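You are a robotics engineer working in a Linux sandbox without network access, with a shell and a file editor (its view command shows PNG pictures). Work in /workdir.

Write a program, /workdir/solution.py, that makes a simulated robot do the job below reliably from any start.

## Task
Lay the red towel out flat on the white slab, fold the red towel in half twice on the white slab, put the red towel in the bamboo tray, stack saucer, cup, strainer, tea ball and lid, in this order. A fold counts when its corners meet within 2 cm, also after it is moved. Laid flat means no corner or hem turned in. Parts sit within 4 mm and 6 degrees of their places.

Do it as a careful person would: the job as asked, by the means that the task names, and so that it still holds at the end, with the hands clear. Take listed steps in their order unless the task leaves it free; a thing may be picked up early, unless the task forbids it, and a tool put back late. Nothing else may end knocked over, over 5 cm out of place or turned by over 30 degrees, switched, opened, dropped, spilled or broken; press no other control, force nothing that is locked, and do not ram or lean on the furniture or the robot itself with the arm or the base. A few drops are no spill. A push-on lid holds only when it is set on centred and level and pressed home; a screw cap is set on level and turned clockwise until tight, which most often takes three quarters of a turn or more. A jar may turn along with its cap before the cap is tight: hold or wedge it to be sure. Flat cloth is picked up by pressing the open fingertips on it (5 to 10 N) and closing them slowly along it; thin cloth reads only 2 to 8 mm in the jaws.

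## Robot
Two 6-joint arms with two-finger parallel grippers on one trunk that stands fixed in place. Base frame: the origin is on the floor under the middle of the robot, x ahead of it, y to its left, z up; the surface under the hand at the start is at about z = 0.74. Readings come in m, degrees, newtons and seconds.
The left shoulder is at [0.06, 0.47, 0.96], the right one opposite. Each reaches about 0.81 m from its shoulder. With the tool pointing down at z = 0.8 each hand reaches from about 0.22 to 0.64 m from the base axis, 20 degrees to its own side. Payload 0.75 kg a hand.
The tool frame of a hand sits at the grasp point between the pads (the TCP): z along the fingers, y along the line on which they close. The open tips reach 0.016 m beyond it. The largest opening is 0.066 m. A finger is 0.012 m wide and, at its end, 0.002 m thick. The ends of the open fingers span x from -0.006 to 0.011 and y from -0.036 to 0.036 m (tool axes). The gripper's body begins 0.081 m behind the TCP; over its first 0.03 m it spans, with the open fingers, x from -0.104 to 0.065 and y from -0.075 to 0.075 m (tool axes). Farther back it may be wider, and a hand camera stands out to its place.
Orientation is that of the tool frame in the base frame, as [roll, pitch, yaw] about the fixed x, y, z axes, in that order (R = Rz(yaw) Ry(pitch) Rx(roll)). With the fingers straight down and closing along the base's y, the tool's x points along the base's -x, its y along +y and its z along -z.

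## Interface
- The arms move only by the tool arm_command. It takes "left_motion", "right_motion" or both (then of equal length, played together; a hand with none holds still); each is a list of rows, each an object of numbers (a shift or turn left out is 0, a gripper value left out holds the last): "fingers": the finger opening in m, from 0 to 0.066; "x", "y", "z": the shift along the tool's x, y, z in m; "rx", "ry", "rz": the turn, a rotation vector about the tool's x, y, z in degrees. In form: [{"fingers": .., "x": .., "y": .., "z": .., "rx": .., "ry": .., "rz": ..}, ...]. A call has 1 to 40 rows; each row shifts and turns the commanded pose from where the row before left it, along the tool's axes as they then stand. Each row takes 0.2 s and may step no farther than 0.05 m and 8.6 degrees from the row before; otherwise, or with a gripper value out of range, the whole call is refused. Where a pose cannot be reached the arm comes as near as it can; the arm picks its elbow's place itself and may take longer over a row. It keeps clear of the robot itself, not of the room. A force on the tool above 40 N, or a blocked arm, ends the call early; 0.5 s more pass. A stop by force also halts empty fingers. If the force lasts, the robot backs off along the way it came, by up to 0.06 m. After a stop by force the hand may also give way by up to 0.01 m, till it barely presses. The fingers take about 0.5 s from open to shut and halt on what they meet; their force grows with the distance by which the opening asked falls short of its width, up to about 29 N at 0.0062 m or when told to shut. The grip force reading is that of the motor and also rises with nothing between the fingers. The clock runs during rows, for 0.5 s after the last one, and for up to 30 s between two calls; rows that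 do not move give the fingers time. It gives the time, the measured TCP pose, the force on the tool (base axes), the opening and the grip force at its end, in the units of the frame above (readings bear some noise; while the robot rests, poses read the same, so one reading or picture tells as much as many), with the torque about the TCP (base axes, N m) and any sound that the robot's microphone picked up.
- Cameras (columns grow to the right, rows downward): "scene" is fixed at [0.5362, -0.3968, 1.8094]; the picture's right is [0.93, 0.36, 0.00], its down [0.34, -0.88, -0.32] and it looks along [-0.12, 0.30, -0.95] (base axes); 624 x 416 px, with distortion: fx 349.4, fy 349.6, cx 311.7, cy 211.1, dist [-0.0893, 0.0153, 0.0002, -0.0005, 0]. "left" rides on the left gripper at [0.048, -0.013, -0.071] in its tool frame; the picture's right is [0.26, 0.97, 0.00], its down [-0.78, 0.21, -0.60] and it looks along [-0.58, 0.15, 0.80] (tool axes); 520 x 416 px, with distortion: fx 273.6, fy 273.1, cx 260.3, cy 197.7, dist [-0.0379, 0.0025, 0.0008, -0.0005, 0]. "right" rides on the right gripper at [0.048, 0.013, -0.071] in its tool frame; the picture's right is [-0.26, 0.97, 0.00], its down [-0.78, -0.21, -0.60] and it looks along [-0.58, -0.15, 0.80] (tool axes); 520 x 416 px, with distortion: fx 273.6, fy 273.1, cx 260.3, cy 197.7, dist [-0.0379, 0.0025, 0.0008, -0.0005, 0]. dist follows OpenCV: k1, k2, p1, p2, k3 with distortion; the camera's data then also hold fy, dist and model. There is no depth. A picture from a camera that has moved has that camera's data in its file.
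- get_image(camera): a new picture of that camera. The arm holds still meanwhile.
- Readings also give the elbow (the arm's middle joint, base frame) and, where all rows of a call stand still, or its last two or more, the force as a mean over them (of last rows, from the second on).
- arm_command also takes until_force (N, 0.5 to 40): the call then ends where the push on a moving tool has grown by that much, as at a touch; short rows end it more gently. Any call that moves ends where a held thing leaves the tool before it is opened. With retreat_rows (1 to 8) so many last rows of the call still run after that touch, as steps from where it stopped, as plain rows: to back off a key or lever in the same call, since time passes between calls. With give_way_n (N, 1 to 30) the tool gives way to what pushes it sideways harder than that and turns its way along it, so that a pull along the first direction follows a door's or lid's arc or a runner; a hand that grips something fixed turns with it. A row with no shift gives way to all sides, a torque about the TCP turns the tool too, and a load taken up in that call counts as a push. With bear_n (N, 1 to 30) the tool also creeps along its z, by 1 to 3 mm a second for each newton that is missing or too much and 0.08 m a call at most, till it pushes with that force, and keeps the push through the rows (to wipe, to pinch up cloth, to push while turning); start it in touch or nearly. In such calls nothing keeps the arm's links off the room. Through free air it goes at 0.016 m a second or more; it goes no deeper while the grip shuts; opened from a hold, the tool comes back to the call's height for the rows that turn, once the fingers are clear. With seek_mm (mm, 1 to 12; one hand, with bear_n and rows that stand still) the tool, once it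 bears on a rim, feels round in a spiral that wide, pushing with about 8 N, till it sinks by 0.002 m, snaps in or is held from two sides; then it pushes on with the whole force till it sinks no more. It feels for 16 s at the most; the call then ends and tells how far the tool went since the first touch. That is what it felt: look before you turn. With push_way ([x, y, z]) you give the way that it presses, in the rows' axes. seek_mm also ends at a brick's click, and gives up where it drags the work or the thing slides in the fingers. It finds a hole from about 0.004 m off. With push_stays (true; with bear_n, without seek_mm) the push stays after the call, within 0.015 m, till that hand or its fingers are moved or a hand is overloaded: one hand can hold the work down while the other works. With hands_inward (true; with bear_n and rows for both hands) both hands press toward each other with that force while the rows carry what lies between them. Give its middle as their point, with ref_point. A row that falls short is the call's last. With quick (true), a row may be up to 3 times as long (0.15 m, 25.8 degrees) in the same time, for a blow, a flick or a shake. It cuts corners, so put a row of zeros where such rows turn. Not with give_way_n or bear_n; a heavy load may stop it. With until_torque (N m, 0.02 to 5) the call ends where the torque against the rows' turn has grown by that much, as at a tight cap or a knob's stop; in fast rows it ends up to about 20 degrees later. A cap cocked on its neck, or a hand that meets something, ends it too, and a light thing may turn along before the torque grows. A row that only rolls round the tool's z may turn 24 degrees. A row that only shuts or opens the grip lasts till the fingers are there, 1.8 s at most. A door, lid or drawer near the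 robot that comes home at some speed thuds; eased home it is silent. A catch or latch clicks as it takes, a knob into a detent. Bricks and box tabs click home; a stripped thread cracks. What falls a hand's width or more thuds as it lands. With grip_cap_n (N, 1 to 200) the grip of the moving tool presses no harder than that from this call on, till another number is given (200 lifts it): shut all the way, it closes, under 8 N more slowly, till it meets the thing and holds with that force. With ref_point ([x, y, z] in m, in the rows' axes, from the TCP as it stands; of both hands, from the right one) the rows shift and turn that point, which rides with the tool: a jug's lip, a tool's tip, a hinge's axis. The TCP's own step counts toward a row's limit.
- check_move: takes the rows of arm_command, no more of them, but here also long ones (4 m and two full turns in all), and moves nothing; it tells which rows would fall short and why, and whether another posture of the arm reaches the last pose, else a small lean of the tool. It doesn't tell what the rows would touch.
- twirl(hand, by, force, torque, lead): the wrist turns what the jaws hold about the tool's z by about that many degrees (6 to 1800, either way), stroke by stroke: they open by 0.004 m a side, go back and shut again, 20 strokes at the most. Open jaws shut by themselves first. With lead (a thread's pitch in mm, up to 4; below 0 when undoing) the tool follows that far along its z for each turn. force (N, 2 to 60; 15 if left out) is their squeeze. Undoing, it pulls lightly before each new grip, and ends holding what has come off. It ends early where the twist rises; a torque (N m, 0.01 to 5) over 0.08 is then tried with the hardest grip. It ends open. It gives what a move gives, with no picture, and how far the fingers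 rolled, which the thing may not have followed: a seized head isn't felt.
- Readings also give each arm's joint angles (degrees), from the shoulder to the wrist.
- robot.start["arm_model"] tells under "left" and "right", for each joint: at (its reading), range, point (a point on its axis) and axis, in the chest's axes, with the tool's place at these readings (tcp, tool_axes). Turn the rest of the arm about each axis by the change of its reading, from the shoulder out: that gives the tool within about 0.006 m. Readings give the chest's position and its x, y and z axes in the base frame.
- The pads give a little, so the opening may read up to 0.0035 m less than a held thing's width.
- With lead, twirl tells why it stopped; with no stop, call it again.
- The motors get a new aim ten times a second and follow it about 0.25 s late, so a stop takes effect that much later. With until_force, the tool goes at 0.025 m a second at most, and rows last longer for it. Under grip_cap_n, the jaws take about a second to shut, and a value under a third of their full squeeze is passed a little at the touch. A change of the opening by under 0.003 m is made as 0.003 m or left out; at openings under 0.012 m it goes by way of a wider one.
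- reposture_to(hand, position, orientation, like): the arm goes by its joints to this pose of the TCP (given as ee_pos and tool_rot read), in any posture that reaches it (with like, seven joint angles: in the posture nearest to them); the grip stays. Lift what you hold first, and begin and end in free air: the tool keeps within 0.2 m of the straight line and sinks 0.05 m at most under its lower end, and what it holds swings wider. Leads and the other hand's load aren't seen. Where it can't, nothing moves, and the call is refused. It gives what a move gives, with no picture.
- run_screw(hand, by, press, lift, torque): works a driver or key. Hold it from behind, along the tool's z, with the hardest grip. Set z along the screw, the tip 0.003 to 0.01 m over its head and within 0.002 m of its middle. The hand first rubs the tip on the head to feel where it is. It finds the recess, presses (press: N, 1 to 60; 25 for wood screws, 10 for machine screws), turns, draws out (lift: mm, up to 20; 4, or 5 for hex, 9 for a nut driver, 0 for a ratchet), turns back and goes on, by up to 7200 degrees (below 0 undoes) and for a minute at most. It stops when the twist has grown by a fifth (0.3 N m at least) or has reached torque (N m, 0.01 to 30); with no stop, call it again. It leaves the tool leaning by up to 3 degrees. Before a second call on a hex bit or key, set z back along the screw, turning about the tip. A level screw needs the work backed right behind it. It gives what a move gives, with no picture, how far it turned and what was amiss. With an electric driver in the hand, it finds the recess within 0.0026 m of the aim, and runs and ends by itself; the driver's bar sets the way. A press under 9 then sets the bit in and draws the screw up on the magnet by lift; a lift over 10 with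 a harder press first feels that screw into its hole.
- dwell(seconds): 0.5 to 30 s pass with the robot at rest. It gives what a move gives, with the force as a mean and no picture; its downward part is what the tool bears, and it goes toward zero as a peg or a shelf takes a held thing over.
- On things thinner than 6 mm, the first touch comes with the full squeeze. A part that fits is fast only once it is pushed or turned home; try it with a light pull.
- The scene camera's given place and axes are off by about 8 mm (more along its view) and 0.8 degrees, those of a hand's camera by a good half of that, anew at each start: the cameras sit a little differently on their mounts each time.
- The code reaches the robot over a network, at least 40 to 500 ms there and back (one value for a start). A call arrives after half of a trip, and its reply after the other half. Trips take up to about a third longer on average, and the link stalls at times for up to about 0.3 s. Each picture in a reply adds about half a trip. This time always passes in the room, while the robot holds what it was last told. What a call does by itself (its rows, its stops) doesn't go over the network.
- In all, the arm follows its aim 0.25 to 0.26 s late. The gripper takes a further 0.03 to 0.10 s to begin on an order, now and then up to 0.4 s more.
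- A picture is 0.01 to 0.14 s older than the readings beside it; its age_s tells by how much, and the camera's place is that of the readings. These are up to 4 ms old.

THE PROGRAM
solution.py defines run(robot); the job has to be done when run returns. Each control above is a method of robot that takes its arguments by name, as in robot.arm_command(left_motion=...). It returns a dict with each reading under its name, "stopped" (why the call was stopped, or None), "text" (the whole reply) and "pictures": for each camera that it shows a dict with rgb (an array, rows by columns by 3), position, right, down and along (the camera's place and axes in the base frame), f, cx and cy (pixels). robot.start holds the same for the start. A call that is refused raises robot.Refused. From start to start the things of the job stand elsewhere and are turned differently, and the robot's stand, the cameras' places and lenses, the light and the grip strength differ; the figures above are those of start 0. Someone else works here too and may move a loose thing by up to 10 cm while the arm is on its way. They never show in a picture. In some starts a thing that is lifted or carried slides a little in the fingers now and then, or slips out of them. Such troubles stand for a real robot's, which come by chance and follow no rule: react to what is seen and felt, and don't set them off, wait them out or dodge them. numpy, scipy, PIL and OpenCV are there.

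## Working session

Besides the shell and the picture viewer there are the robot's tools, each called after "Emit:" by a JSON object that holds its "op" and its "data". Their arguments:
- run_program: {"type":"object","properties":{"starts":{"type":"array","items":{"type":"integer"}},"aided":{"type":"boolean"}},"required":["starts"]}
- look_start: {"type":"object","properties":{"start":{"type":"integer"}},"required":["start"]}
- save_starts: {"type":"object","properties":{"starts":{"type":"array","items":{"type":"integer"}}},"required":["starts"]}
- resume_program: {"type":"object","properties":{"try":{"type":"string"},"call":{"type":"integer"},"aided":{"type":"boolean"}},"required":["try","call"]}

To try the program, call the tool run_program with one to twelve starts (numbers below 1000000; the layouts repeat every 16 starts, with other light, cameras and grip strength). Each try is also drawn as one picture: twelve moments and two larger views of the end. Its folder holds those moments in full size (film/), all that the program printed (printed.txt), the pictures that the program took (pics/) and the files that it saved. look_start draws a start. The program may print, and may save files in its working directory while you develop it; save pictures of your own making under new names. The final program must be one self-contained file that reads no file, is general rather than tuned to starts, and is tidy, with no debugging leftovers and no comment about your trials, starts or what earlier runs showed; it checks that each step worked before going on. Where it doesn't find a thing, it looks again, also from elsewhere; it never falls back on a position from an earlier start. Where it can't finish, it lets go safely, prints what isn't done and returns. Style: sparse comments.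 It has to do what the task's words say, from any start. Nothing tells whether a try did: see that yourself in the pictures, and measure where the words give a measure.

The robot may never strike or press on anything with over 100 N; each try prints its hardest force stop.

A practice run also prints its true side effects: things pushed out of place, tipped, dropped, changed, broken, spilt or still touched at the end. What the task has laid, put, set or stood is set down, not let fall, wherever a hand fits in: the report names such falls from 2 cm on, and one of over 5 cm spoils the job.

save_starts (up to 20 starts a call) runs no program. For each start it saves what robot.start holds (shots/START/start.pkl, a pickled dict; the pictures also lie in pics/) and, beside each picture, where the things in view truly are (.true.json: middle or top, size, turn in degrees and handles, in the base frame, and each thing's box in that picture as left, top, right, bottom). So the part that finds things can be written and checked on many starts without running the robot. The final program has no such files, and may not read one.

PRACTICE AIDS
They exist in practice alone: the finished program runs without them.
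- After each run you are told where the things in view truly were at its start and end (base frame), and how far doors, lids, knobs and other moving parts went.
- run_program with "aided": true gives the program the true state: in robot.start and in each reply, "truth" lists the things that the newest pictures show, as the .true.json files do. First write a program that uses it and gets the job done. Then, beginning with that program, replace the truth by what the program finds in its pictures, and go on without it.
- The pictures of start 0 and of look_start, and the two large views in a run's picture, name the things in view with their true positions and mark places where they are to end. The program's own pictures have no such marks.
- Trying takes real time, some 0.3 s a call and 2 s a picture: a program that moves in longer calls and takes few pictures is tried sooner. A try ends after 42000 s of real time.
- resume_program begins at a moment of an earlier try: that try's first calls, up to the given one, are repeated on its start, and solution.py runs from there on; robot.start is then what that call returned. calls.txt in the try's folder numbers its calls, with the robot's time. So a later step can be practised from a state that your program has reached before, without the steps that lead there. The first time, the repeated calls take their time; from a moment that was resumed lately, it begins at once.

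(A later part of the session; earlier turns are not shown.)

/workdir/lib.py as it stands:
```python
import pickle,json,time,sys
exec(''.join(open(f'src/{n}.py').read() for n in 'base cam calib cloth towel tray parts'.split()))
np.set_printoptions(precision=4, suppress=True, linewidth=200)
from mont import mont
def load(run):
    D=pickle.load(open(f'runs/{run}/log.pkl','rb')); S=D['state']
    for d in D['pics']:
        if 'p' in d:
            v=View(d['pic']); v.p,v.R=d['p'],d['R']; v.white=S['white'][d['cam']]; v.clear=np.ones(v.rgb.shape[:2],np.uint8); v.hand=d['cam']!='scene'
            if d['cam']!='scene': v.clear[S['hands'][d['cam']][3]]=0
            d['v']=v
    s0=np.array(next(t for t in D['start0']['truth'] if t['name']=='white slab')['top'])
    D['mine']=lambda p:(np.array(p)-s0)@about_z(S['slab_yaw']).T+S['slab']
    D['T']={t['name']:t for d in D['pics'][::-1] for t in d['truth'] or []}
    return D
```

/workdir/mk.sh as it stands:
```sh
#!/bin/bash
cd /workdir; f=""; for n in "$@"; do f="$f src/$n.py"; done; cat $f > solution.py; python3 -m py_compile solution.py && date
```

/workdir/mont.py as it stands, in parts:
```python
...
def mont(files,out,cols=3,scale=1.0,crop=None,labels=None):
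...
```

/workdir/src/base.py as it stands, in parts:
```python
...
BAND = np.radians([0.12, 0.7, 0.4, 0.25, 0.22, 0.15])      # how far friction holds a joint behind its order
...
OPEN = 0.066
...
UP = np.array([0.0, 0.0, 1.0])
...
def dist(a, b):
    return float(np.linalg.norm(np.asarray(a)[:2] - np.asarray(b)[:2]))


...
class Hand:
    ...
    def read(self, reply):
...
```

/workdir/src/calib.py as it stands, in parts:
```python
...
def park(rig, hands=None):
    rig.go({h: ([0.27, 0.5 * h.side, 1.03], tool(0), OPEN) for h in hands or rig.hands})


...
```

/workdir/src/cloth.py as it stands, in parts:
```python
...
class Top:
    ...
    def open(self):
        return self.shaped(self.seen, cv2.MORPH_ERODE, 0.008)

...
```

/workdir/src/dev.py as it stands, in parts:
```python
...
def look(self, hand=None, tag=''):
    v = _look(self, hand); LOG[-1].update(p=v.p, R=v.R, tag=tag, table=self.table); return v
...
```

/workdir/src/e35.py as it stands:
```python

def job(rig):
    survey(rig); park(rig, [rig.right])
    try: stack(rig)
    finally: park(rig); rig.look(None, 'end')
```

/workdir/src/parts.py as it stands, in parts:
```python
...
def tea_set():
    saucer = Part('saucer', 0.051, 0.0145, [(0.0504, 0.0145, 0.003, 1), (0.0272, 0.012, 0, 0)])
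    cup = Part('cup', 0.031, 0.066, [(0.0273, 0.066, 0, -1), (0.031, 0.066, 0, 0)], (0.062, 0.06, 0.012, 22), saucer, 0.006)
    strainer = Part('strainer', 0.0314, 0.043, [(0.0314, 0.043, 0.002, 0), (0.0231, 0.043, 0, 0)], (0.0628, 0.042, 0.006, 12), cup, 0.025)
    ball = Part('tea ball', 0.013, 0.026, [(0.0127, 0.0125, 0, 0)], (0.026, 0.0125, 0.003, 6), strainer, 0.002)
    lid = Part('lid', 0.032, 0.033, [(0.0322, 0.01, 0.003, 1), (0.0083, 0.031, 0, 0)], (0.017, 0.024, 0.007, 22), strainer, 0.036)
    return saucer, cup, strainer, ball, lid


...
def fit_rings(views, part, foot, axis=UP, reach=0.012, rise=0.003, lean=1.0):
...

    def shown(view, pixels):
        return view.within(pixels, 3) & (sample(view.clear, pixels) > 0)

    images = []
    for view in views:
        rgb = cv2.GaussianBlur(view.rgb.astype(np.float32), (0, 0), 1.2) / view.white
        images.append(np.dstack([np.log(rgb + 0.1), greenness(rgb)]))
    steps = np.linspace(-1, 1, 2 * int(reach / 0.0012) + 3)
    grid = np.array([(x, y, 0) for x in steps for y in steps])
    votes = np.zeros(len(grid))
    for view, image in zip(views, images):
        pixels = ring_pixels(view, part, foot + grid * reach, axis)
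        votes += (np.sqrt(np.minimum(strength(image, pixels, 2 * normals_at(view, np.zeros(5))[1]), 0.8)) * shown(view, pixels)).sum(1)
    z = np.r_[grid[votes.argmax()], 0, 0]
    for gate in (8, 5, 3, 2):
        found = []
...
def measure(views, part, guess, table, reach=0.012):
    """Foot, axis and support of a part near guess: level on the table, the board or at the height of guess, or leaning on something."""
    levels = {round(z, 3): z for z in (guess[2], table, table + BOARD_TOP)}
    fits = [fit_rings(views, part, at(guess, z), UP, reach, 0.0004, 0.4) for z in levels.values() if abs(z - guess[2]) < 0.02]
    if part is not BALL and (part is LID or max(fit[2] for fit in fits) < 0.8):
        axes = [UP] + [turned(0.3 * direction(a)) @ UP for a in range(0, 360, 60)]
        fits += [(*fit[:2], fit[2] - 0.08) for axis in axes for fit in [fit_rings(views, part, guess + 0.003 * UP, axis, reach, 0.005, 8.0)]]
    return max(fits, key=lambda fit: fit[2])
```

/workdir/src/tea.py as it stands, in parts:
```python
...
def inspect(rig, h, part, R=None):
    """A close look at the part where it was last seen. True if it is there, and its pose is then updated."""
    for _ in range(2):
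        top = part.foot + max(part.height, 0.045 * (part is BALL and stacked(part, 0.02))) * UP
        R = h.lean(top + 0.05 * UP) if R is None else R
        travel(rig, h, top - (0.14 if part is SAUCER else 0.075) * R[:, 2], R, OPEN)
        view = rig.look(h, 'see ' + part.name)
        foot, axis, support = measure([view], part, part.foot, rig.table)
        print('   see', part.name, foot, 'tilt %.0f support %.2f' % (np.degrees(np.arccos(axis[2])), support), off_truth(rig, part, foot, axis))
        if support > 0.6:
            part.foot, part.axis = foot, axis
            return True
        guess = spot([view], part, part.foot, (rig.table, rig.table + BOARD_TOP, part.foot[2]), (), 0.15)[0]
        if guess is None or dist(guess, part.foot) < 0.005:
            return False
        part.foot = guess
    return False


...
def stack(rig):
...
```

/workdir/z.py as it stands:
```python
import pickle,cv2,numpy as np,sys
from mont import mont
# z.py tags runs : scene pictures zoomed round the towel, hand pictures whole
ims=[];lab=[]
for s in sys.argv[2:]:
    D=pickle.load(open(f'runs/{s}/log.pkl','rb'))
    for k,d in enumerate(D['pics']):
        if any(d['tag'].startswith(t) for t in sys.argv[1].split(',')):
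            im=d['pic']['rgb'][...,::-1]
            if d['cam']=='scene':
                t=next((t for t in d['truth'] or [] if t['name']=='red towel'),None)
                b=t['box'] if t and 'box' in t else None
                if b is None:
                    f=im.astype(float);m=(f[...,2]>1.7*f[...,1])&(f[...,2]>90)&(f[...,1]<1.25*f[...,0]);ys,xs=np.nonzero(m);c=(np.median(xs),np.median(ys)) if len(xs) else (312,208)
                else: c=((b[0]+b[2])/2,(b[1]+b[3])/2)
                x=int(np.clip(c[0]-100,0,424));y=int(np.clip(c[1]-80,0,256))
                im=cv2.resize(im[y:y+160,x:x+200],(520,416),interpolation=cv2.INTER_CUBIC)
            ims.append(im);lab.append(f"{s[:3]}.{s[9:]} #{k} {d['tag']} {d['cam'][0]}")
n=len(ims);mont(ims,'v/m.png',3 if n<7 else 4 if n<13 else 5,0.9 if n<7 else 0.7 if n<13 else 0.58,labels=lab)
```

Emit:
{"op": "run_program", "data": {"starts": [0,3], "aided": true}}

```text
start 0: the program crashed; ended at 70 s after 50 calls; force stops 0; side effects: none; picture: runs/063_start0/film.png
truly, at the start (base frame, m): red towel middle [0.526, 0.111, 0.76], its own corners [[0.582, 0.207, 0.742], [0.473, 0.121, 0.741], [0.503, -0.007, 0.741], [0.597, 0.148, 0.744]], 25% lying open; white slab top [0.448, -0.02, 0.74], turned -90.0 degrees; towel tray top [0.464, -0.36, 0.746], turned -104.0 degrees; green saucer middle [0.318, 0.258, 0.757], turned -25.0 degrees; green tea cup middle [0.421, 0.372, 0.783], turned -90.0 degrees; tea strainer middle [0.634, 0.316, 0.761], turned 72.0 degrees; pressed tea ball middle [0.535, 0.277, 0.762], turned -91.0 degrees; green cup lid middle [0.309, 0.372, 0.766], turned 86.0 degrees; tea board middle [0.423, 0.325, 0.747], turned -90.0 degrees
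truly, at the end (base frame, m): red towel middle [0.53, 0.107, 0.759], its own corners [[0.581, 0.209, 0.742], [0.475, 0.121, 0.741], [0.5, -0.013, 0.741], [0.597, 0.148, 0.744]], 26% lying open; white slab top [0.448, -0.02, 0.74], turned -90.0 degrees; towel tray top [0.464, -0.36, 0.746], turned -104.0 degrees; green saucer middle [0.319, 0.254, 0.757], turned -28.0 degrees; green tea cup middle [0.425, 0.143, 0.77], turned -22.0 degrees; tea strainer middle [0.634, 0.316, 0.761], turned 72.0 degrees; pressed tea ball middle [0.535, 0.277, 0.762], turned -91.0 degrees; green cup lid middle [0.309, 0.372, 0.766], turned 86.0 degrees; tea board middle [0.423, 0.325, 0.747], turned -90.0 degrees; bamboo tray middle [0.464, -0.36, 0.751], turned -104.0 degrees
   spot saucer [0.322 0.26  0.748] 0.88
   spot cup [0.426 0.372 0.748] 0.71
   spot lid [0.316 0.372 0.748] 0.82
   spot strainer [0.638 0.318 0.738] 0.59
   spot tea ball [0.54  0.278 0.748] 0.42
cup 39.3
   see saucer [0.323  0.2592 0.7477] tilt 0 support 0.96 T[ 0.2  0.1 -0.1] t0
   see cup [0.4259 0.3728 0.7487] tilt 0 support 1.00 T[ 0.3 -0.4  0.6] t0
   plan [  0.04  -14.903  -1.    -38.746]
   see cup [0.4258 0.3726 0.7489] tilt 0 support 0.97 T[ 0.3 -0.5  0.8] t0
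   above [-0.5  0.  -0.1] 0.99
   at grip [ 0.4 -0.2 -0.6]
   gap 0.0587 19.4
   in hand [-0.5 -0.5 -1.2] [-0.3  0.5 -0. ] 0.97 gap 0.0587 T[-0.1 -0.9  0.4] t1
   in hand [ 0.2 -0.2 -0.1] [-0.   0.3  0. ] 0.86 gap 0.0587 T[ 0.2 -0.6  0.6] t1
Traceback (most recent call last):
  File "solution.py", line 658, in run
    try: job(rig)
         ~~~^^^^^
  File "solution.py", line 1078, in job
    try: stack(rig)
         ~~~~~^^^^^
  File "solution.py", line 1072, in stack
    place(rig, h, part, *held)
    ~~~~~^^^^^^^^^^^^^^^^^^^^^
  File "solution.py", line 1042, in place
    hide(view, np.concatenate([tip + R @ (foot + z * axis + (part.radius + 0.001) * ROUND @ upright(axis).T) for z in (0, part.rings[0, 1])]))
                                     ~~^~~~~~~~~~~~~~~~~~~~~~~~~~~~~~~~~~~~~~~~~~~~~~~~~~~~~~~~~~~~~~~~~~~~~
ValueError: matmul: Input operand 1 has a mismatch in its core dimension 0, with gufunc signature (n?,k),(k,m?)->(n?,m?) (size 60 is different from 3)

start 3: the program crashed; ended at 67 s after 50 calls; force stops 0; side effects: none; picture: runs/063_start3/film.png
truly, at the start (base frame, m): red towel middle [0.507, 0.099, 0.762], its own corners [[0.529, 0.206, 0.741], [0.463, 0.086, 0.741], [0.537, -0.018, 0.741], [0.594, 0.161, 0.741]], 22% lying open; white slab top [0.448, -0.02, 0.74], turned -90.0 degrees; towel tray top [0.44, -0.411, 0.746], turned -95.0 degrees; green saucer middle [0.344, 0.3, 0.757], turned -163.0 degrees; green tea cup middle [0.472, 0.354, 0.783], turned -87.0 degrees; tea strainer middle [0.499, 0.272, 0.771], turned 15.0 degrees; pressed tea ball middle [0.59, 0.265, 0.762], turned -89.0 degrees; green cup lid middle [0.71, 0.282, 0.756], turned -15.0 degrees; tea board middle [0.476, 0.307, 0.747],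 turned -87.0 degrees
truly, at the end (base frame, m): red towel middle [0.507, 0.099, 0.762], its own corners [[0.529, 0.206, 0.741], [0.463, 0.086, 0.741], [0.537, -0.018, 0.741], [0.594, 0.161, 0.741]], 22% lying open; white slab top [0.448, -0.02, 0.74], turned -90.0 degrees; towel tray top [0.44, -0.411, 0.746], turned -95.0 degrees; green saucer middle [0.344, 0.3, 0.757], turned -163.0 degrees; green tea cup middle [0.342, 0.3, 0.788], turned -102.0 degrees; tea strainer middle [0.499, 0.272, 0.771], turned 15.0 degrees; pressed tea ball middle [0.59, 0.265, 0.762], turned -89.0 degrees; green cup lid middle [0.71, 0.282, 0.756], turned -15.0 degrees; bamboo tray middle [0.44, -0.411, 0.751], turned -95.0 degrees; tea board middle [0.476, 0.307, 0.747], turned -87.0 degrees
   spot saucer [0.346  0.302  0.7521] 0.87
   spot cup [0.474  0.354  0.7521] 0.72
   spot lid [0.71   0.282  0.7421] 0.95
   spot strainer [0.502  0.272  0.7521] 0.51
   spot tea ball [0.592  0.264  0.7521] 0.44
cup 37.8
   see saucer [0.3469 0.3014 0.7521] tilt 0 support 0.90 T[ 0.2 -0.2  0.3] t0
   see cup [0.4746 0.3542 0.7524] tilt 0 support 0.99 T[-0.1 -1.2  0.4] t0
   plan [  0.04  -15.623  -1.    -30.471]
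   see cup [0.4745 0.3543 0.7526] tilt 0 support 0.99 T[-0.3 -1.1  0.5] t0
   above [-0.3 -0.   0. ] 0.98
   at grip [ 0.7 -0.3 -0.2]
   gap 0.0592 18.6
   in hand [ 0.3 -0.3  0.3] [-0.3  0.1 -0. ] 0.96 gap 0.0592 T[-0.1 -0.9  0.2] t1
   in hand [ 3.4 -2.7  1.6] [1.5 2.4 0.1] 0.46 gap 0.059 T[-2.7 -0.1  3. ] t1
Traceback (most recent call last):
  File "solution.py", line 658, in run
    try: job(rig)
         ~~~^^^^^
  File "solution.py", line 1078, in job
    try: stack(rig)
         ~~~~~^^^^^
  File "solution.py", line 1072, in stack
    place(rig, h, part, *held)
    ~~~~~^^^^^^^^^^^^^^^^^^^^^
  File "solution.py", line 1042, in place
    hide(view, np.concatenate([tip + R @ (foot + z * axis + (part.radius + 0.001) * ROUND @ upright(axis).T) for z in (0, part.rings[0, 1])]))
                                     ~~^~~~~~~~~~~~~~~~~~~~~~~~~~~~~~~~~~~~~~~~~~~~~~~~~~~~~~~~~~~~~~~~~~~~~
ValueError: matmul: Input operand 1 has a mismatch in its core dimension 0, with gufunc signature (n?,k),(k,m?)->(n?,m?) (size 60 is different from 3)
```

```bash
cd /workdir && sed -i 's|tip + R @ (foot + z \* axis + (part.radius + 0.001) \* ROUND @ upright(axis).T) for z|tip + (foot + z * axis + (part.radius + 0.001) * ROUND @ upright(axis).T) @ R.T for z|' src/tea.py && python3 z.py above,held,"over st" 063_start0 063_start3
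```

```text
(no output)
```

View /workdir/v/m.png

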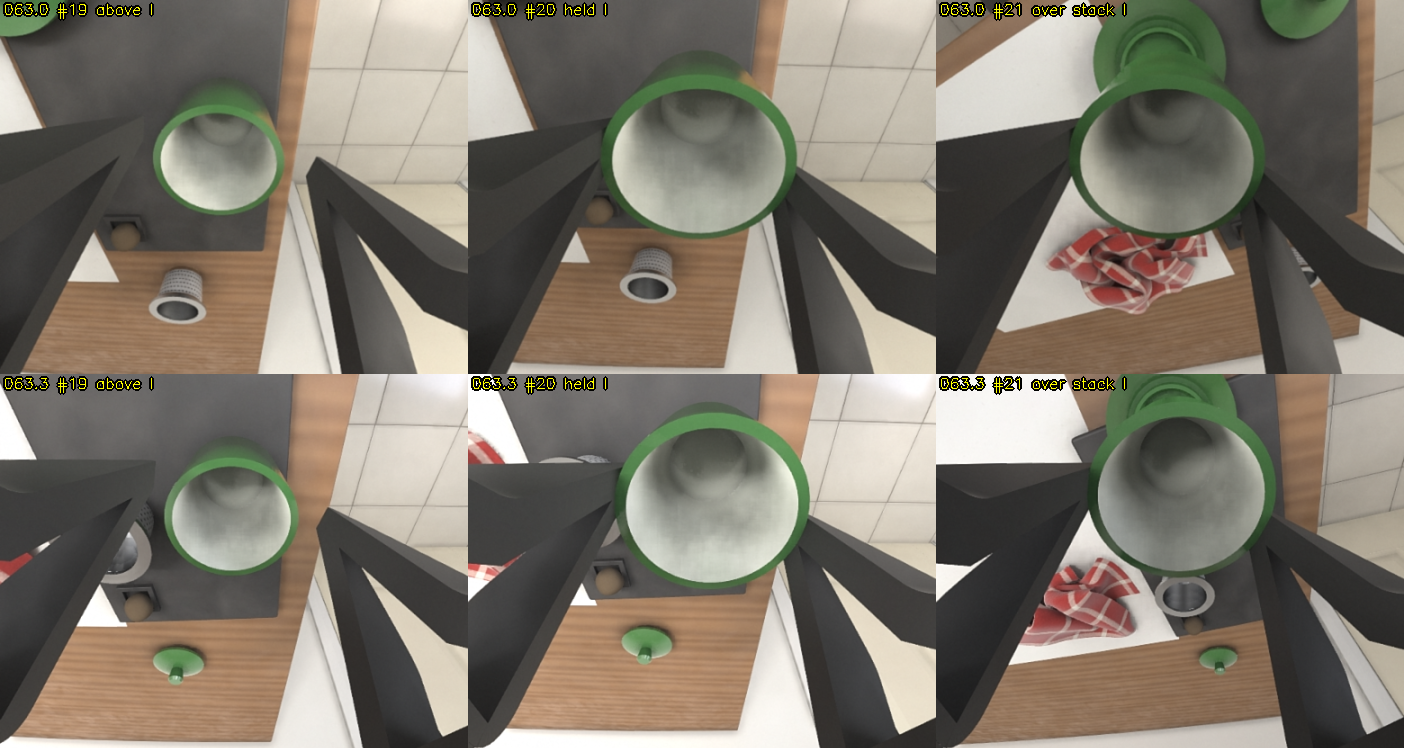

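```bash
cd /workdir && python3 - <<'E'
s=open('src/parts.py').read()
s=s.replace("steps = np.linspace(-1, 1, 2 * int(reach / 0.0012) + 3)","pixel = min(np.linalg.norm(foot + part.height * UP - v.p) / v.f for v in views)\n    steps = np.linspace(-1, 1, 2 * int(reach / pixel / 2) + 3)")
s=s.replace("saucer, 0.006)","saucer, 0.005)")
s=s.replace("max(fit[2] for fit in fits) < 0.8)","max(fit[2] for fit in fits) < 0.7)")
open('src/parts.py','w').write(s)
s=open('src/tea.py').read()
s=s.replace("top - (0.14 if part is SAUCER else 0.075) * R[:, 2], R, OPEN)","top + R @ ([0.03, 0, -0.12] if part is SAUCER else [0.012, 0, -0.07]), R, OPEN)")
open('src/tea.py','w').write(s)
s=open('src/e35.py').read()
s=s.replace("    try: stack(rig)\n    finally: park(rig); rig.look(None, 'end')","    stack(rig); park(rig); rig.look(None, 'end')")
open('src/e35.py','w').write(s)
E
./mk.sh base cam calib cloth dev parts tea e35
```

```text
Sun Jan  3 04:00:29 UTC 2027
```

Emit:
{"op": "run_program", "data": {"starts": [0,3], "aided": true}}

```text
start 0: the program ran to its end; ended at 235 s after 182 calls; force stops 0; side effects: none; picture: runs/064_start0/film.png
truly, at the start (base frame, m): red towel middle [0.526, 0.111, 0.76], its own corners [[0.582, 0.207, 0.742], [0.473, 0.121, 0.741], [0.503, -0.007, 0.741], [0.597, 0.148, 0.744]], 25% lying open; white slab top [0.448, -0.02, 0.74], turned -90.0 degrees; towel tray top [0.464, -0.36, 0.746], turned -104.0 degrees; green saucer middle [0.318, 0.258, 0.757], turned -25.0 degrees; green tea cup middle [0.421, 0.372, 0.783], turned -90.0 degrees; tea strainer middle [0.634, 0.316, 0.761], turned 72.0 degrees; pressed tea ball middle [0.535, 0.277, 0.762], turned -91.0 degrees; green cup lid middle [0.309, 0.372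, 0.766], turned 86.0 degrees; tea board middle [0.423, 0.325, 0.747], turned -90.0 degrees
truly, at the end (base frame, m): red towel middle [0.526, 0.111, 0.76], its own corners [[0.582, 0.207, 0.742], [0.473, 0.121, 0.741], [0.503, -0.007, 0.741], [0.597, 0.148, 0.744]], 25% lying open; white slab top [0.448, -0.02, 0.74], turned -90.0 degrees; towel tray top [0.464, -0.36, 0.746], turned -104.0 degrees; green saucer middle [0.318, 0.258, 0.757], turned -25.0 degrees; green tea cup middle [0.32, 0.258, 0.788], turned -113.0 degrees; tea strainer middle [0.32, 0.257, 0.802], turned 48.0 degrees; pressed tea ball middle [0.316, 0.264, 0.795], turned -113.0 degrees; green cup lid middle [0.309, 0.372, 0.766], turned 86.0 degrees; tea board middle [0.423, 0.325, 0.747], turned -90.0 degrees; bamboo tray middle [0.464, -0.36, 0.751], turned -104.0 degrees
878   5.    -38.722]
   see strainer [0.6389 0.3162 0.7401] tilt 0 support 0.89 T[ 0.2 -0.8  0.3] t0
   above [ 0.   0.2 -0.4] 0.92
   at grip [-0.5  0.4  0.2]
   gap 0.0622 10.6
   in hand [-2.  -0.4  0.1] [ 1.1  0.2 -0.1] 0.89 gap 0.0622 T[ 1.  -0.7 -0.6] t0
   in hand [ 0.4 -0.  -0.1] [-0.4  0.   0. ] 0.87 gap 0.0622 T[ 1.  -0.7  1. ] t2
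   target [ 0.5 -0.3  0.2] 0.94
   in hand [-0.   0.2  0. ] [-0.  -0.3  0. ] 0.76 gap 0.0622 T[-0.1 -0.3 -0.5] t1
   at mouth [ 0.4 -1.2 47.2]
   down [ 0.8 -0.2  4.6] [0.4 0.  2.1]
   see strainer [0.3246 0.2572 0.7812] tilt 0 support 0.92 T[ 0.8 -0.3  0.5] t0
tea ball 122.0
   see strainer [0.3243 0.2572 0.7814] tilt 0 support 0.93 T[ 0.5 -0.4  0.7] t0
   see tea ball [0.5391 0.2778 0.7501] tilt 0 support 0.95 T[-0.7  0.   0.9] t13
   plan [  0.04  -21.876  -1.    -38.861]
   see tea ball [0.5391 0.2778 0.7501] tilt 0 support 0.87 T[-0.7 -0.   0.9] t13
   above [-0.2  0.2 -0. ] 0.78
   at grip [ 0.6 -0.2  0.6]
   gap 0.031 0.0
   see tea ball [0.5393 0.2781 0.7501] tilt 0 support 0.93 T[-0.5  0.3  0.9] t13
   plan [  0.04  -21.838  -1.    -38.861]
   see tea ball [0.5392 0.2781 0.7501] tilt 0 support 0.90 T[-0.6  0.3  0.9] t13
   above [-0.3 -0.1 -0.1] 0.85
   at grip [-2.7  0.4 -1.4]
   gap 0.0298 0.1
   see tea ball [0.539  0.2784 0.7501] tilt 0 support 0.92 T[-0.8  0.5  0.9] t13
   plan [  0.04  -21.826  -1.    -38.861]
   see tea ball [0.5392 0.2782 0.7502] tilt 0 support 0.95 T[-0.6  0.3  1. ] t13
   above [-0.4  0.2 -0.1] 0.83
   at grip [1.1 0.9 1.9]
   gap 0.0273 0.1
   in hand [-0.4 -0.2 -1.1] [0. 0. 0.] 0.74 gap 0.0249 T[-1.2 -0.1  1.7] t14
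   in hand [ 0.5 -0.1 -0. ] [-0. -0.  0.] 0.7 gap 0.0249 T[-1.2  0.6  2.6] t13
   target [-0.1  0.3  0.3] 0.94
   in hand [-0.3 -0.1  0.1] [-0. -0.  0.] 0.75 gap 0.0249 T[-1.4  0.8  1.9] t14
   at mouth [-1.6 -0.5 44.3]
   down [ 1.2  1.2 24.5] [ 1.8 -0.9  3.5]
   see tea ball [0.3209 0.2645 0.7834] tilt 0 support 0.57 T[0.1 0.  1.2] t49
   see tea ball [0.2623 0.2464 0.7402] tilt 0 support 0.30 T[-58.5 -18.1 -42. ] t49
   spot tea ball [0.268  0.244  0.7402] 0.1
   see tea ball [0.2621 0.2472 0.7402] tilt 0 support 0.25 T[-58.7 -17.3 -42. ] t49
   see tea ball [0.2764 0.3464 0.7502] tilt 0 support 0.20 T[-44.4  81.9 -32. ] t49
   spot tea ball [0.548  0.418  0.7402] 0.09
   see tea ball [0.5497 0.4208 0.7401] tilt 0 support 0.33 T[228.8 156.3 -42.1] t49
   see tea ball [0.5673 0.2718 0.7402] tilt 0 support 0.32 T[246.5   7.3 -42. ] t49
TROUBLE the tea ball was not found

start 3: the program ran to its end; ended at 220 s after 190 calls; force stops 0; side effects: none; picture: runs/064_start3/film.png
truly, at the start (base frame, m): red towel middle [0.507, 0.099, 0.762], its own corners [[0.529, 0.206, 0.741], [0.463, 0.086, 0.741], [0.537, -0.018, 0.741], [0.594, 0.161, 0.741]], 22% lying open; white slab top [0.448, -0.02, 0.74], turned -90.0 degrees; towel tray top [0.44, -0.411, 0.746], turned -95.0 degrees; green saucer middle [0.344, 0.3, 0.757], turned -163.0 degrees; green tea cup middle [0.472, 0.354, 0.783], turned -87.0 degrees; tea strainer middle [0.499, 0.272, 0.771], turned 15.0 degrees; pressed tea ball middle [0.59, 0.265, 0.762], turned -89.0 degrees; green cup lid middle [0.71, 0.282, 0.756], turned -15.0 degrees; tea board middle [0.476, 0.307, 0.747], turned -87.0 degrees
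truly, at the end (base frame, m): red towel middle [0.507, 0.099, 0.762], its own corners [[0.529, 0.206, 0.741], [0.463, 0.086, 0.741], [0.537, -0.018, 0.741], [0.594, 0.161, 0.741]], 22% lying open; white slab top [0.448, -0.02, 0.74], turned -90.0 degrees; towel tray top [0.44, -0.411, 0.746], turned -95.0 degrees; green saucer middle [0.345, 0.3, 0.757], turned -163.0 degrees; green tea cup middle [0.347, 0.298, 0.788], turned -103.0 degrees; tea strainer middle [0.348, 0.299, 0.802], turned 8.0 degrees; green cup lid middle [0.348, 0.299, 0.833], turned -2.0 degrees; bamboo tray middle [0.44, -0.411, 0.751], turned -95.0 degrees; tea board middle [0.476, 0.307, 0.747], turned -87.0 degrees
 0.0616 T[-0.6 -0.6 -0.3] t1
   target [-3.9  1.8 -0. ] 0.25
   in hand [ 0.1  0.  -0.1] [-0.1 -0.1 -0. ] 0.89 gap 0.0616 T[ 0.1 -0.9 -0.3] t0
   at mouth [ 0.2 -0.5 45.9]
   down [0.2 1.8 5.1] [ 0.  -0.6  2.6]
   see strainer [0.3475 0.2999 0.7825] tilt 0 support 0.94 T[-0.3 -0.2  0.4] t0
tea ball 112.6
   see strainer [0.3469 0.3001 0.7828] tilt 0 support 0.92 T[-0.8  0.   0.7] t0
   see tea ball [0.5922 0.2645 0.7515] tilt 0 support 0.92 T[-0.5 -1.2  0.9] t13
   plan [  0.04  -21.127  -1.    -30.664]
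   see tea ball [0.5922 0.2644 0.7516] tilt 0 support 0.93 T[-0.5 -1.4  1. ] t13
   above [-0.1  0.1 -0. ] 0.87
   at grip [ 1.6 -2.5  1.3]
   gap 0.0292 0.5
   see tea ball [0.5921 0.2648 0.7516] tilt 0 support 0.93 T[-1.6 -0.9  0.9] t12
   plan [  0.04  -21.104  -1.    -30.664]
   see tea ball [0.5924 0.265  0.7516] tilt 0 support 0.97 T[-1.3 -0.8  1. ] t12
   above [-0.5  0.   0. ] 0.82
   at grip [ 0.3 -0.7  0.2]
   gap 0.03 0.1
   see tea ball [0.5922 0.2648 0.7516] tilt 0 support 0.97 T[-1.6 -0.9  1. ] t12
   plan [  0.04  -21.105  -1.    -30.664]
   see tea ball [0.5924 0.2646 0.7516] tilt 0 support 0.98 T[-1.4 -1.1  1. ] t12
   above [-0.1  0.4  0.1] 0.82
   at grip [-0.9 -0.5 -1.4]
   gap 0.027 0.1
   in hand [ 0.6 -0.6 -1.7] [0. 0. 0.] 0.76 gap 0.0252 T[-1.1 -1.3  2.8] t12
   in hand [ 0.6 -0.  -0.4] [ 0. -0. -0.] 0.88 gap 0.0252 T[-2.8  0.1  3. ] t11
   target [ 0.1 -0.2  0.3] 0.9
   in hand [ 0.  -0.4 -0.6] [-0.  0. -0.] 0.81 gap 0.0252 T[-2.7 -0.7  3.9] t12
   at mouth [ 0.6  0.3 45.6]
   down [-0.1  0.2 25.5] [-0.8  0.3  2.8]
   see tea ball [0.3417 0.2974 0.7848] tilt 0 support 0.62 T[-1.1 -0.7  2.2] t32
lid 177.6
   see strainer [0.348  0.3002 0.7829] tilt 0 support 0.97 T[0.3 0.1 0.8] t0
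   see lid [0.7134 0.2818 0.7415] tilt 0 support 0.76 T[ 0.6 -0.8  0.4] t0
   plan [  0.033 -16.079  29.     -0.559]
   see lid [0.7133 0.282  0.7419] tilt 0 support 0.85 T[ 0.5 -0.6  0.8] t0
   above [ 0.3 -0.2  0. ] 0.79
   at grip [-1.2  1.2 -0.6]
   gap 0.0162 19.1
   in hand [-3.3  0.3  2.2] [ 2.   0.3 -1.1] 0.65 gap 0.0162 T[ 0.1 -0.5 -0.2] t1
   in hand [-1.3  0.1  1.8] [ 4.9  0.9 -2.2] 0.61 gap 0.016 T[ 1.  -0.2 -1.5] t5
   target [ 0.  -0.1 -0. ] 0.09
   in hand [-0.3 -0.2 -1.7] [ 1.8  0.1 -0.7] 0.61 gap 0.016 T[-0.8 -0.4 -0.3] t3
   at mouth [-0.2  0.2 11.5]
   down [ 2.9 -1.1  0. ] [-1.  -0.2 13.1]
   see lid [0.35   0.3003 0.8195] tilt 1 support 0.59 T[-1.1  0.3  1.4] t0
   see lid [0.3474 0.3008 0.8263] tilt 1 support 0.61 T[-3.2  0.6  8.1] t0
```

```bash
cd /workdir && grep -A22 '^cup' runs/064_start3/printed.txt | tail -17 | head -12; python3 - <<'E'
exec(open('lib.py').read())
for run in ('064_start0','064_start3'):
    M=pickle.load(open(f'runs/{run}/log.pkl','rb'))['moves']
    print(run)
    prev=None
    for k,m in enumerate(M):
        l=m['left']
        if l['moved'] and prev is not None and 16<k<52 and run[-1]=='3':
            print(k,m['n'],'want',np.degrees(l['aim']-prev['q']).round(2),'err',np.degrees(l['q']-l['aim']).round(2),'tip',((l['tip']-l['goal'])*1000).round(1),'r%.2f'%dist(l['tip'],(.06,.47)))
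        prev=l
E
```

```text
   at grip [0.6 0.9 0.2]
   gap 0.0596 19.1
   in hand [ 0.3 -0.4  0.3] [-0.4  0.  -0. ] 0.97 gap 0.0596 T[-0.6 -0.8  0.1] t0
   in hand [ 0.6 -0.1 -0.2] [-0.4  0.1 -0. ] 0.92 gap 0.0596 T[-0.5  0.   0.6] t1
   target [ 1. -0.  0.] 0.53
   in hand [-0.  -0.2 -0.1] [0.  0.1 0. ] 0.95 gap 0.0596 T[-1.2 -0.5  0.6] t2
   at mouth [ 0.5  1.1 15.6]
   down [ 0.2 -1.8  0.3] [-3.   2.3 16.2]
   see cup [0.3467 0.299  0.7566] tilt 0 support 0.92 T[ 0.  -0.1 -0. ] t0
strainer 77.5
   see cup [0.3471 0.299  0.7569] tilt 0 support 0.97 T[ 0.4 -0.1  0.3] t0
   see strainer [0.5015 0.272  0.7519] tilt 0 support 0.94 T[-0.2 -0.9  0.8] t0
064_start0
064_start3
17 4 want [ 0.01  3.14  1.77 -0.02 -5.11 -0.61] err [ 0.12 -0.28  0.46  0.18 -0.41 -0.26] tip [-0.5  1.6  0.2] r0.41
18 2 want [-0.12  0.28 -0.46 -0.18  0.41  0.26] err [-0.11  0.02  0.07 -0.44 -0.2   0.28] tip [-0.3 -2.1 -0.4] r0.41
19 2 want [ 0.11 -0.02 -0.07  0.44  0.2  -0.28] err [ 0.07  0.27 -0.35  0.44  0.24 -0.5 ] tip [ 1.2  1.5 -0.5] r0.41
20 2 want [-0.07 -0.27  0.35 -0.44 -0.24  0.5 ] err [-0.03 -0.01  0.05 -0.18  0.04  0.09] tip [-0.6 -0.6 -0.1] r0.41
21 4 want [ 0.03  2.98 -5.39  0.18  2.34 -0.1 ] err [ 0.17 -0.1   0.12 -0.1  -0.24  0.16] tip [0.6 0.9 0.2] r0.43
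22 3 want [-0.17  0.1  -0.12  0.1   0.24 -0.16] err [-0.05  0.06 -0.55  0.29  0.76 -0.02] tip [0.8 0.3 1.9] r0.43
23 6 want [ 0.05 -5.13 -1.99 -0.29  6.85  0.01] err [-0.14  0.26 -0.17  0.35  0.19  0.02] tip [-0.1  0.1 -1.2] r0.43
24 11 want [-14.81 -19.56  21.19  -0.02  -2.05  -0.24] err [-0.03 -0.37  0.22  0.31 -0.05 -0.17] tip [-0.2  1.1  1.2] r0.33
25 5 want [ -0.06   7.41   4.59  -0.06 -12.22  -0.14] err [-0.23 -0.   -0.18  0.13  0.08 -0.25] tip [ 0.4 -1.4  0.7] r0.33
26 2 want [ 0.23  0.    0.18 -0.13 -0.08  0.25] err [-0.02  0.11  0.02 -0.29 -0.04 -0.17] tip [-0.7 -0.7 -0.7] r0.33
27 2 want [ 0.02 -0.11 -0.02  0.29  0.04  0.17] err [0.33 0.07 0.08 0.03 0.27 0.87] tip [-0.5  2.7 -0.7] r0.33
28 2 want [-0.33 -0.07 -0.08 -0.03 -0.27 -0.87] err [-0.2   0.05 -0.17  0.25 -0.59 -0.4 ] tip [ 2.6 -2.1  0.3] r0.34
29 1 want [ 0.12  0.38  0.31 -0.05  0.04  0.17] err [-0.11  0.04  0.24 -0.25 -0.02 -0.26] tip [-2.3 -0.3 -1.1] r0.33
30 2 want [ 0.11 -0.04 -0.24  0.25  0.02  0.26] err [ 0.05  0.05 -0.2   0.05  0.23  0.2 ] tip [0.6 0.2 0.5] r0.33
31 2 want [-0.05 -0.05  0.2  -0.05 -0.23 -0.2 ] err [ 0.04  0.31 -0.17 -0.37  0.14  0.17] tip [-0.4 -0.7 -1.2] r0.33
32 2 want [-0.04 -0.31  0.17  0.37 -0.14 -0.17] err [ 0.   -0.31  0.18  0.44 -0.1  -0.51] tip [0.5 1.1 1.1] r0.33
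33 5 want [-0.    2.91  0.65 -0.39 -3.33  0.44] err [-0.02 -0.64 -0.14 -0.51  0.46  0.53] tip [ 0.2 -1.8  4.3] r0.33
34 8 want [ 0.02 -4.76 -1.93  0.42  7.01 -0.39] err [-0.07 -0.51  0.17 -0.31 -0.18  0.37] tip [-0.3 -1.4  2.3] r0.33
35 4 want [ 0.4  -7.42 -1.11 -0.4   8.59  0.41] err [ 0.    0.29 -0.28  0.16  0.44 -0.17] tip [ 0.1  0.6 -0.3] r0.32
36 2 want [-0.28 -0.15  0.06 -0.16 -0.35  0.18] err [ 0.05 -0.2  -0.16 -0.2  -0.67  0.11] tip [ 3.1 -2.3  1.9] r0.33
37 10 want [  6.58  28.13 -35.8    0.2    8.72  -0.17] err [-0.19  0.4   0.48  0.44  0.39 -0.07] tip [-4.5  1.9 -5.5] r0.47
38 2 want [ 0.21  0.39 -1.91 -0.51  1.22  0.14] err [ 0.04  0.08 -0.15 -0.22  0.06 -0.18] tip [ 0.2 -0.6  0.1] r0.47
39 3 want [-0.05  3.27  6.57  0.29 -9.87  0.15] err [ 0.02 -0.06  0.3   0.17 -0.4   0.55] tip [ 0.   0.8 -0.8] r0.46
40 2 want [-0.02  0.06 -0.3  -0.17  0.4  -0.55] err [ 0.18  0.21 -0.35 -0.64  0.27  0.29] tip [ 0.4 -0.8 -0.1] r0.46
41 3 want [-0.22  1.76  1.06  0.64 -2.95 -0.33] err [ 0.06 -0.16  0.07  0.55  0.08 -0.53] tip [0.6 2.1 1. ] r0.46
42 2 want [-0.06  0.16 -0.07 -0.55 -0.08  0.53] err [-0.    0.28 -0.42 -0.27  0.06  0.14] tip [ 1.2 -1.5 -0.5] r0.47
43 2 want [ 0.   -0.28  0.42  0.27 -0.06 -0.14] err [-0.08  0.04  0.46  0.42 -0.4  -0.38] tip [-1.2  1.3 -2.3] r0.46
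44 2 want [ 0.08 -0.04 -0.46 -0.42  0.4   0.38] err [-0.11  0.03 -0.25 -0.15  0.42 -0.14] tip [-0.6 -1.2  0.8] r0.46
45 4 want [ 0.1   3.26 -6.01  0.15  2.55  0.13] err [ 0.1  -0.32  0.2  -0.05 -0.24  0.73] tip [0.8 0.4 1.8] r0.48
46 2 want [-0.1   0.32 -0.2   0.05  0.24 -0.73] err [ 0.01  0.16 -0.38  0.15  0.41 -0.59] tip [0.6 0.3 0.3] r0.48
47 3 want [-0.01 -0.16  0.38 -0.15 -0.41  0.59] err [ 0.15 -0.33  0.6  -0.3  -0.63  0.61] tip [-0.4  0.5  0.1] r0.48
48 6 want [-0.15 -4.26 -2.89  0.3   7.51 -0.62] err [ 0.12  0.09  0.49 -0.45 -0.44  0.33] tip [-1.5  0.1 -3. ] r0.48
49 12 want [ -6.38 -32.72  30.55  -0.08   2.66   0.25] err [ 0.05 -0.8   0.15  0.04 -0.02  0.02] tip [-0.1  0.6  3.9] r0.33
50 5 want [ -0.22   6.51   5.82   0.22 -11.52  -0.24] err [-0.14  0.33 -0.05  0.5  -0.02 -0.15] tip [ 0.3  0.7 -1.7] r0.33
51 2 want [ 0.14 -0.33  0.05 -0.5   0.02  0.15] err [-0.14 -0.24  0.04 -0.23 -0.14 -0.17] tip [-0.3 -1.7  1.2] r0.33
```

```bash
cd /workdir && python3 - <<'E'
exec(open('lib.py').read())
import matplotlib; matplotlib.use('Agg'); import matplotlib.pyplot as plt
fig,ax=plt.subplots(2,3,figsize=(15,9)); ax=ax.ravel()
for run,mk in (('064_start0','o'),('064_start3','x')):
    M=pickle.load(open(f'runs/{run}/log.pkl','rb'))['moves']
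    prev=None
    for k,m in enumerate(M):
        l=m['left']
        if l['moved'] and prev is not None and m['o'].get('free',True) and pf:
            do=np.degrees(l['order']-(l['q']-l['aim'])-prev['order']); dq=np.degrees(l['q']-prev['q']); lead=np.sign(prev['order']-prev['q'])
            for j in range(6):
                if abs(do[j])<2.5: ax[j].plot(do[j]*lead[j],dq[j]*lead[j],mk,color='b' if m['n']<=2 else 'r',ms=4)
        prev=l; pf=m['o'].get('free',True)
for j in range(6): ax[j].grid(); ax[j].plot([0,1],[0,1],'k'); b=2*np.degrees(BAND[j]); ax[j].plot([0,-b,-b-1],[0,0,-1],'k'); ax[j].set_title('J%d'%(j+1))
plt.tight_layout(); plt.savefig('v/m.png',dpi=80)
E
```

```text
Traceback (most recent call last):
  File "<stdin>", line 2, in <module>
ModuleNotFoundError: No module named 'matplotlib'
```

View /workdir/v/m.png

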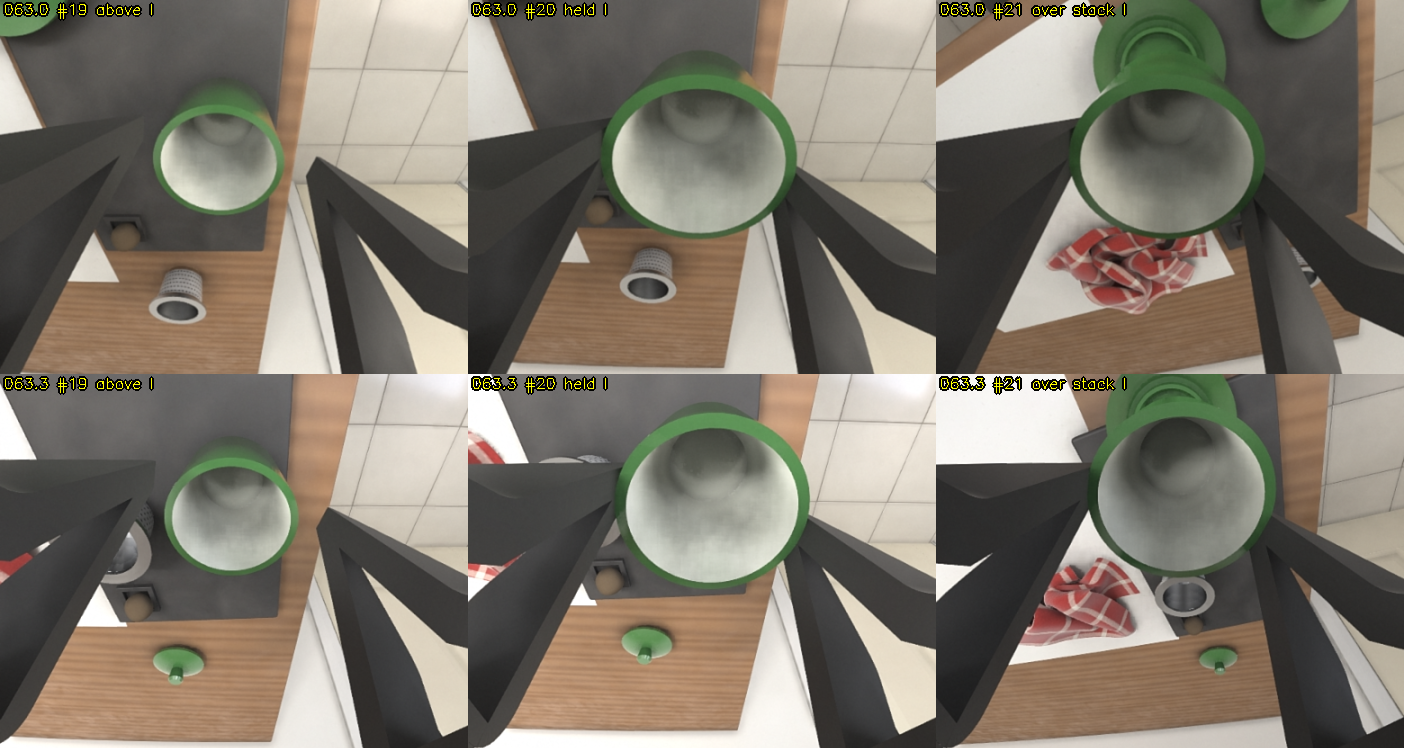

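```bash
cd /workdir && cat > t4.py <<'E'
exec(open('lib.py').read())
ims=[np.full((400,500,3),255,np.uint8) for _ in range(6)]
P=lambda x,y:(int(300+110*x),int(200-110*y))
for j in range(6):
    for g in np.arange(-2.5,2.1,0.5):
        cv2.line(ims[j],P(g,-2),P(g,2),(220,)*3);cv2.line(ims[j],P(-3,g),P(2,g),(220,)*3)
    b=2*np.degrees(BAND[j]); cv2.polylines(ims[j],[np.array([P(2,2),P(0,0),P(-b,0),P(-b-2,-2)])],False,(0,0,0))
for run,col in zip(sys.argv[1:],((255,0,0),(0,0,255),(0,150,0),(150,0,150))):
    M=pickle.load(open(f'runs/{run}/log.pkl','rb'))['moves']
    prev=None
    for k,m in enumerate(M):
        l=m['left']
        if l['moved'] and prev is not None and m['o'].get('free',True) and pf:
            do=np.degrees(l['order']-(l['q']-l['aim'])-prev['order']); dq=np.degrees(l['q']-prev['q']); lead=np.sign(prev['order']-prev['q'])
            for j in range(6):
                if abs(do[j])<2.5: cv2.circle(ims[j],P(do[j]*lead[j],dq[j]*lead[j]),3,col,-1 if m['n']<=2 else 1)
        prev=l; pf=m['o'].get('free',True)
mont(ims,'v/m.png',3,1,labels=['J%d'%(j+1) for j in range(6)])
E
python3 t4.py 064_start0 064_start3
```

```text
(no output)
```

View /workdir/v/m.png

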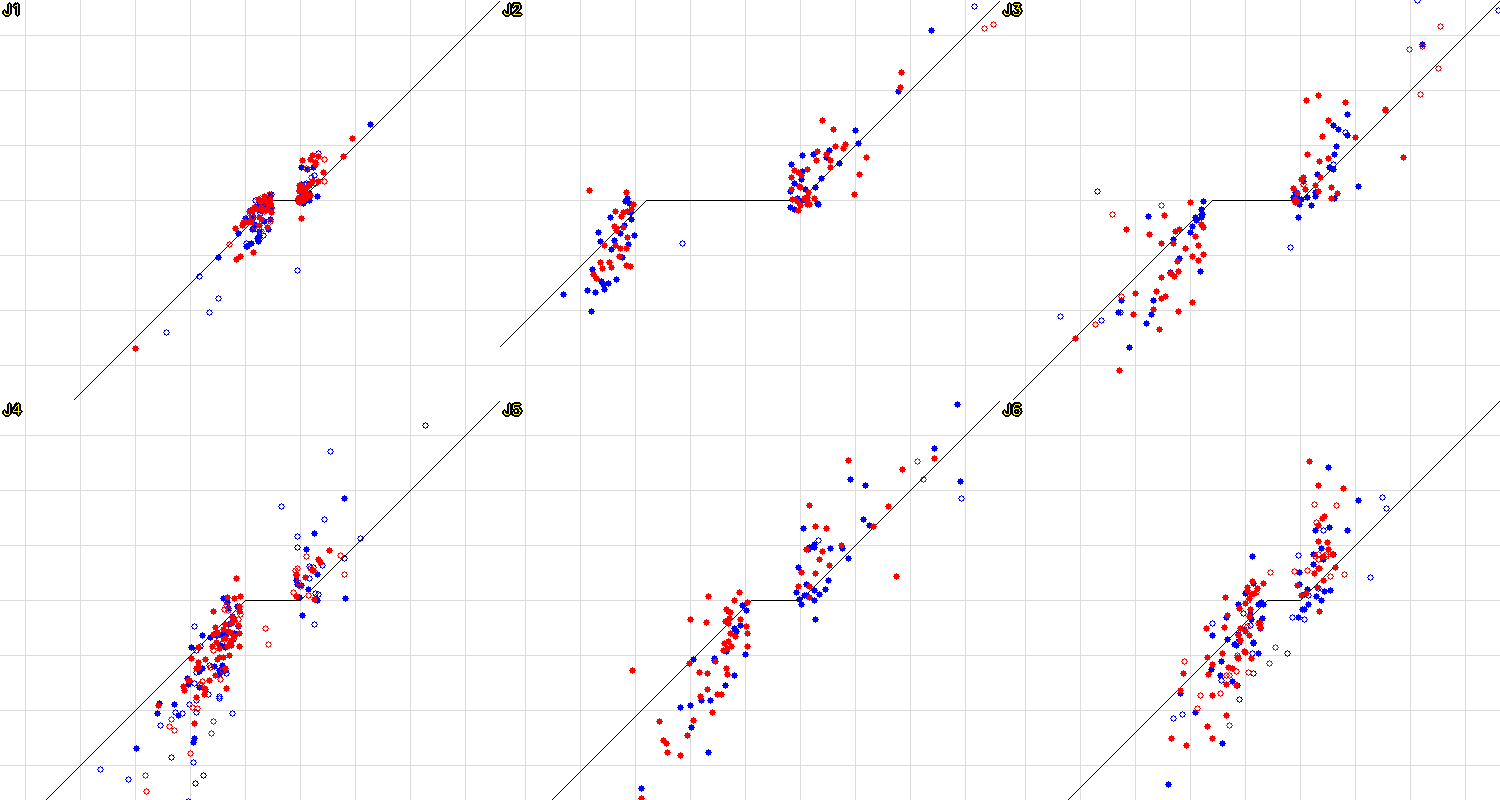

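```bash
cd /workdir && python3 - <<'E'
exec(open('lib.py').read())
ims=[];lab=[]
for run in ('064_start0','064_start3'):
    D=load(run); P=D['pics']
    for k,d in enumerate(P):
        if d['tag'] in('down','over stack') and (run[-1]=='3') or (P[k-1]['tag']=='down' and ('ball' in d['tag'] or run[-1]=='3')):
            ims.append(d['v'].rgb[:300,80:460,::-1]); lab.append(f"{run[-1]} {d['tag']}")
mont(ims,'v/m.png',4,0.95,labels=lab)
E
```

```text
(no output)
```

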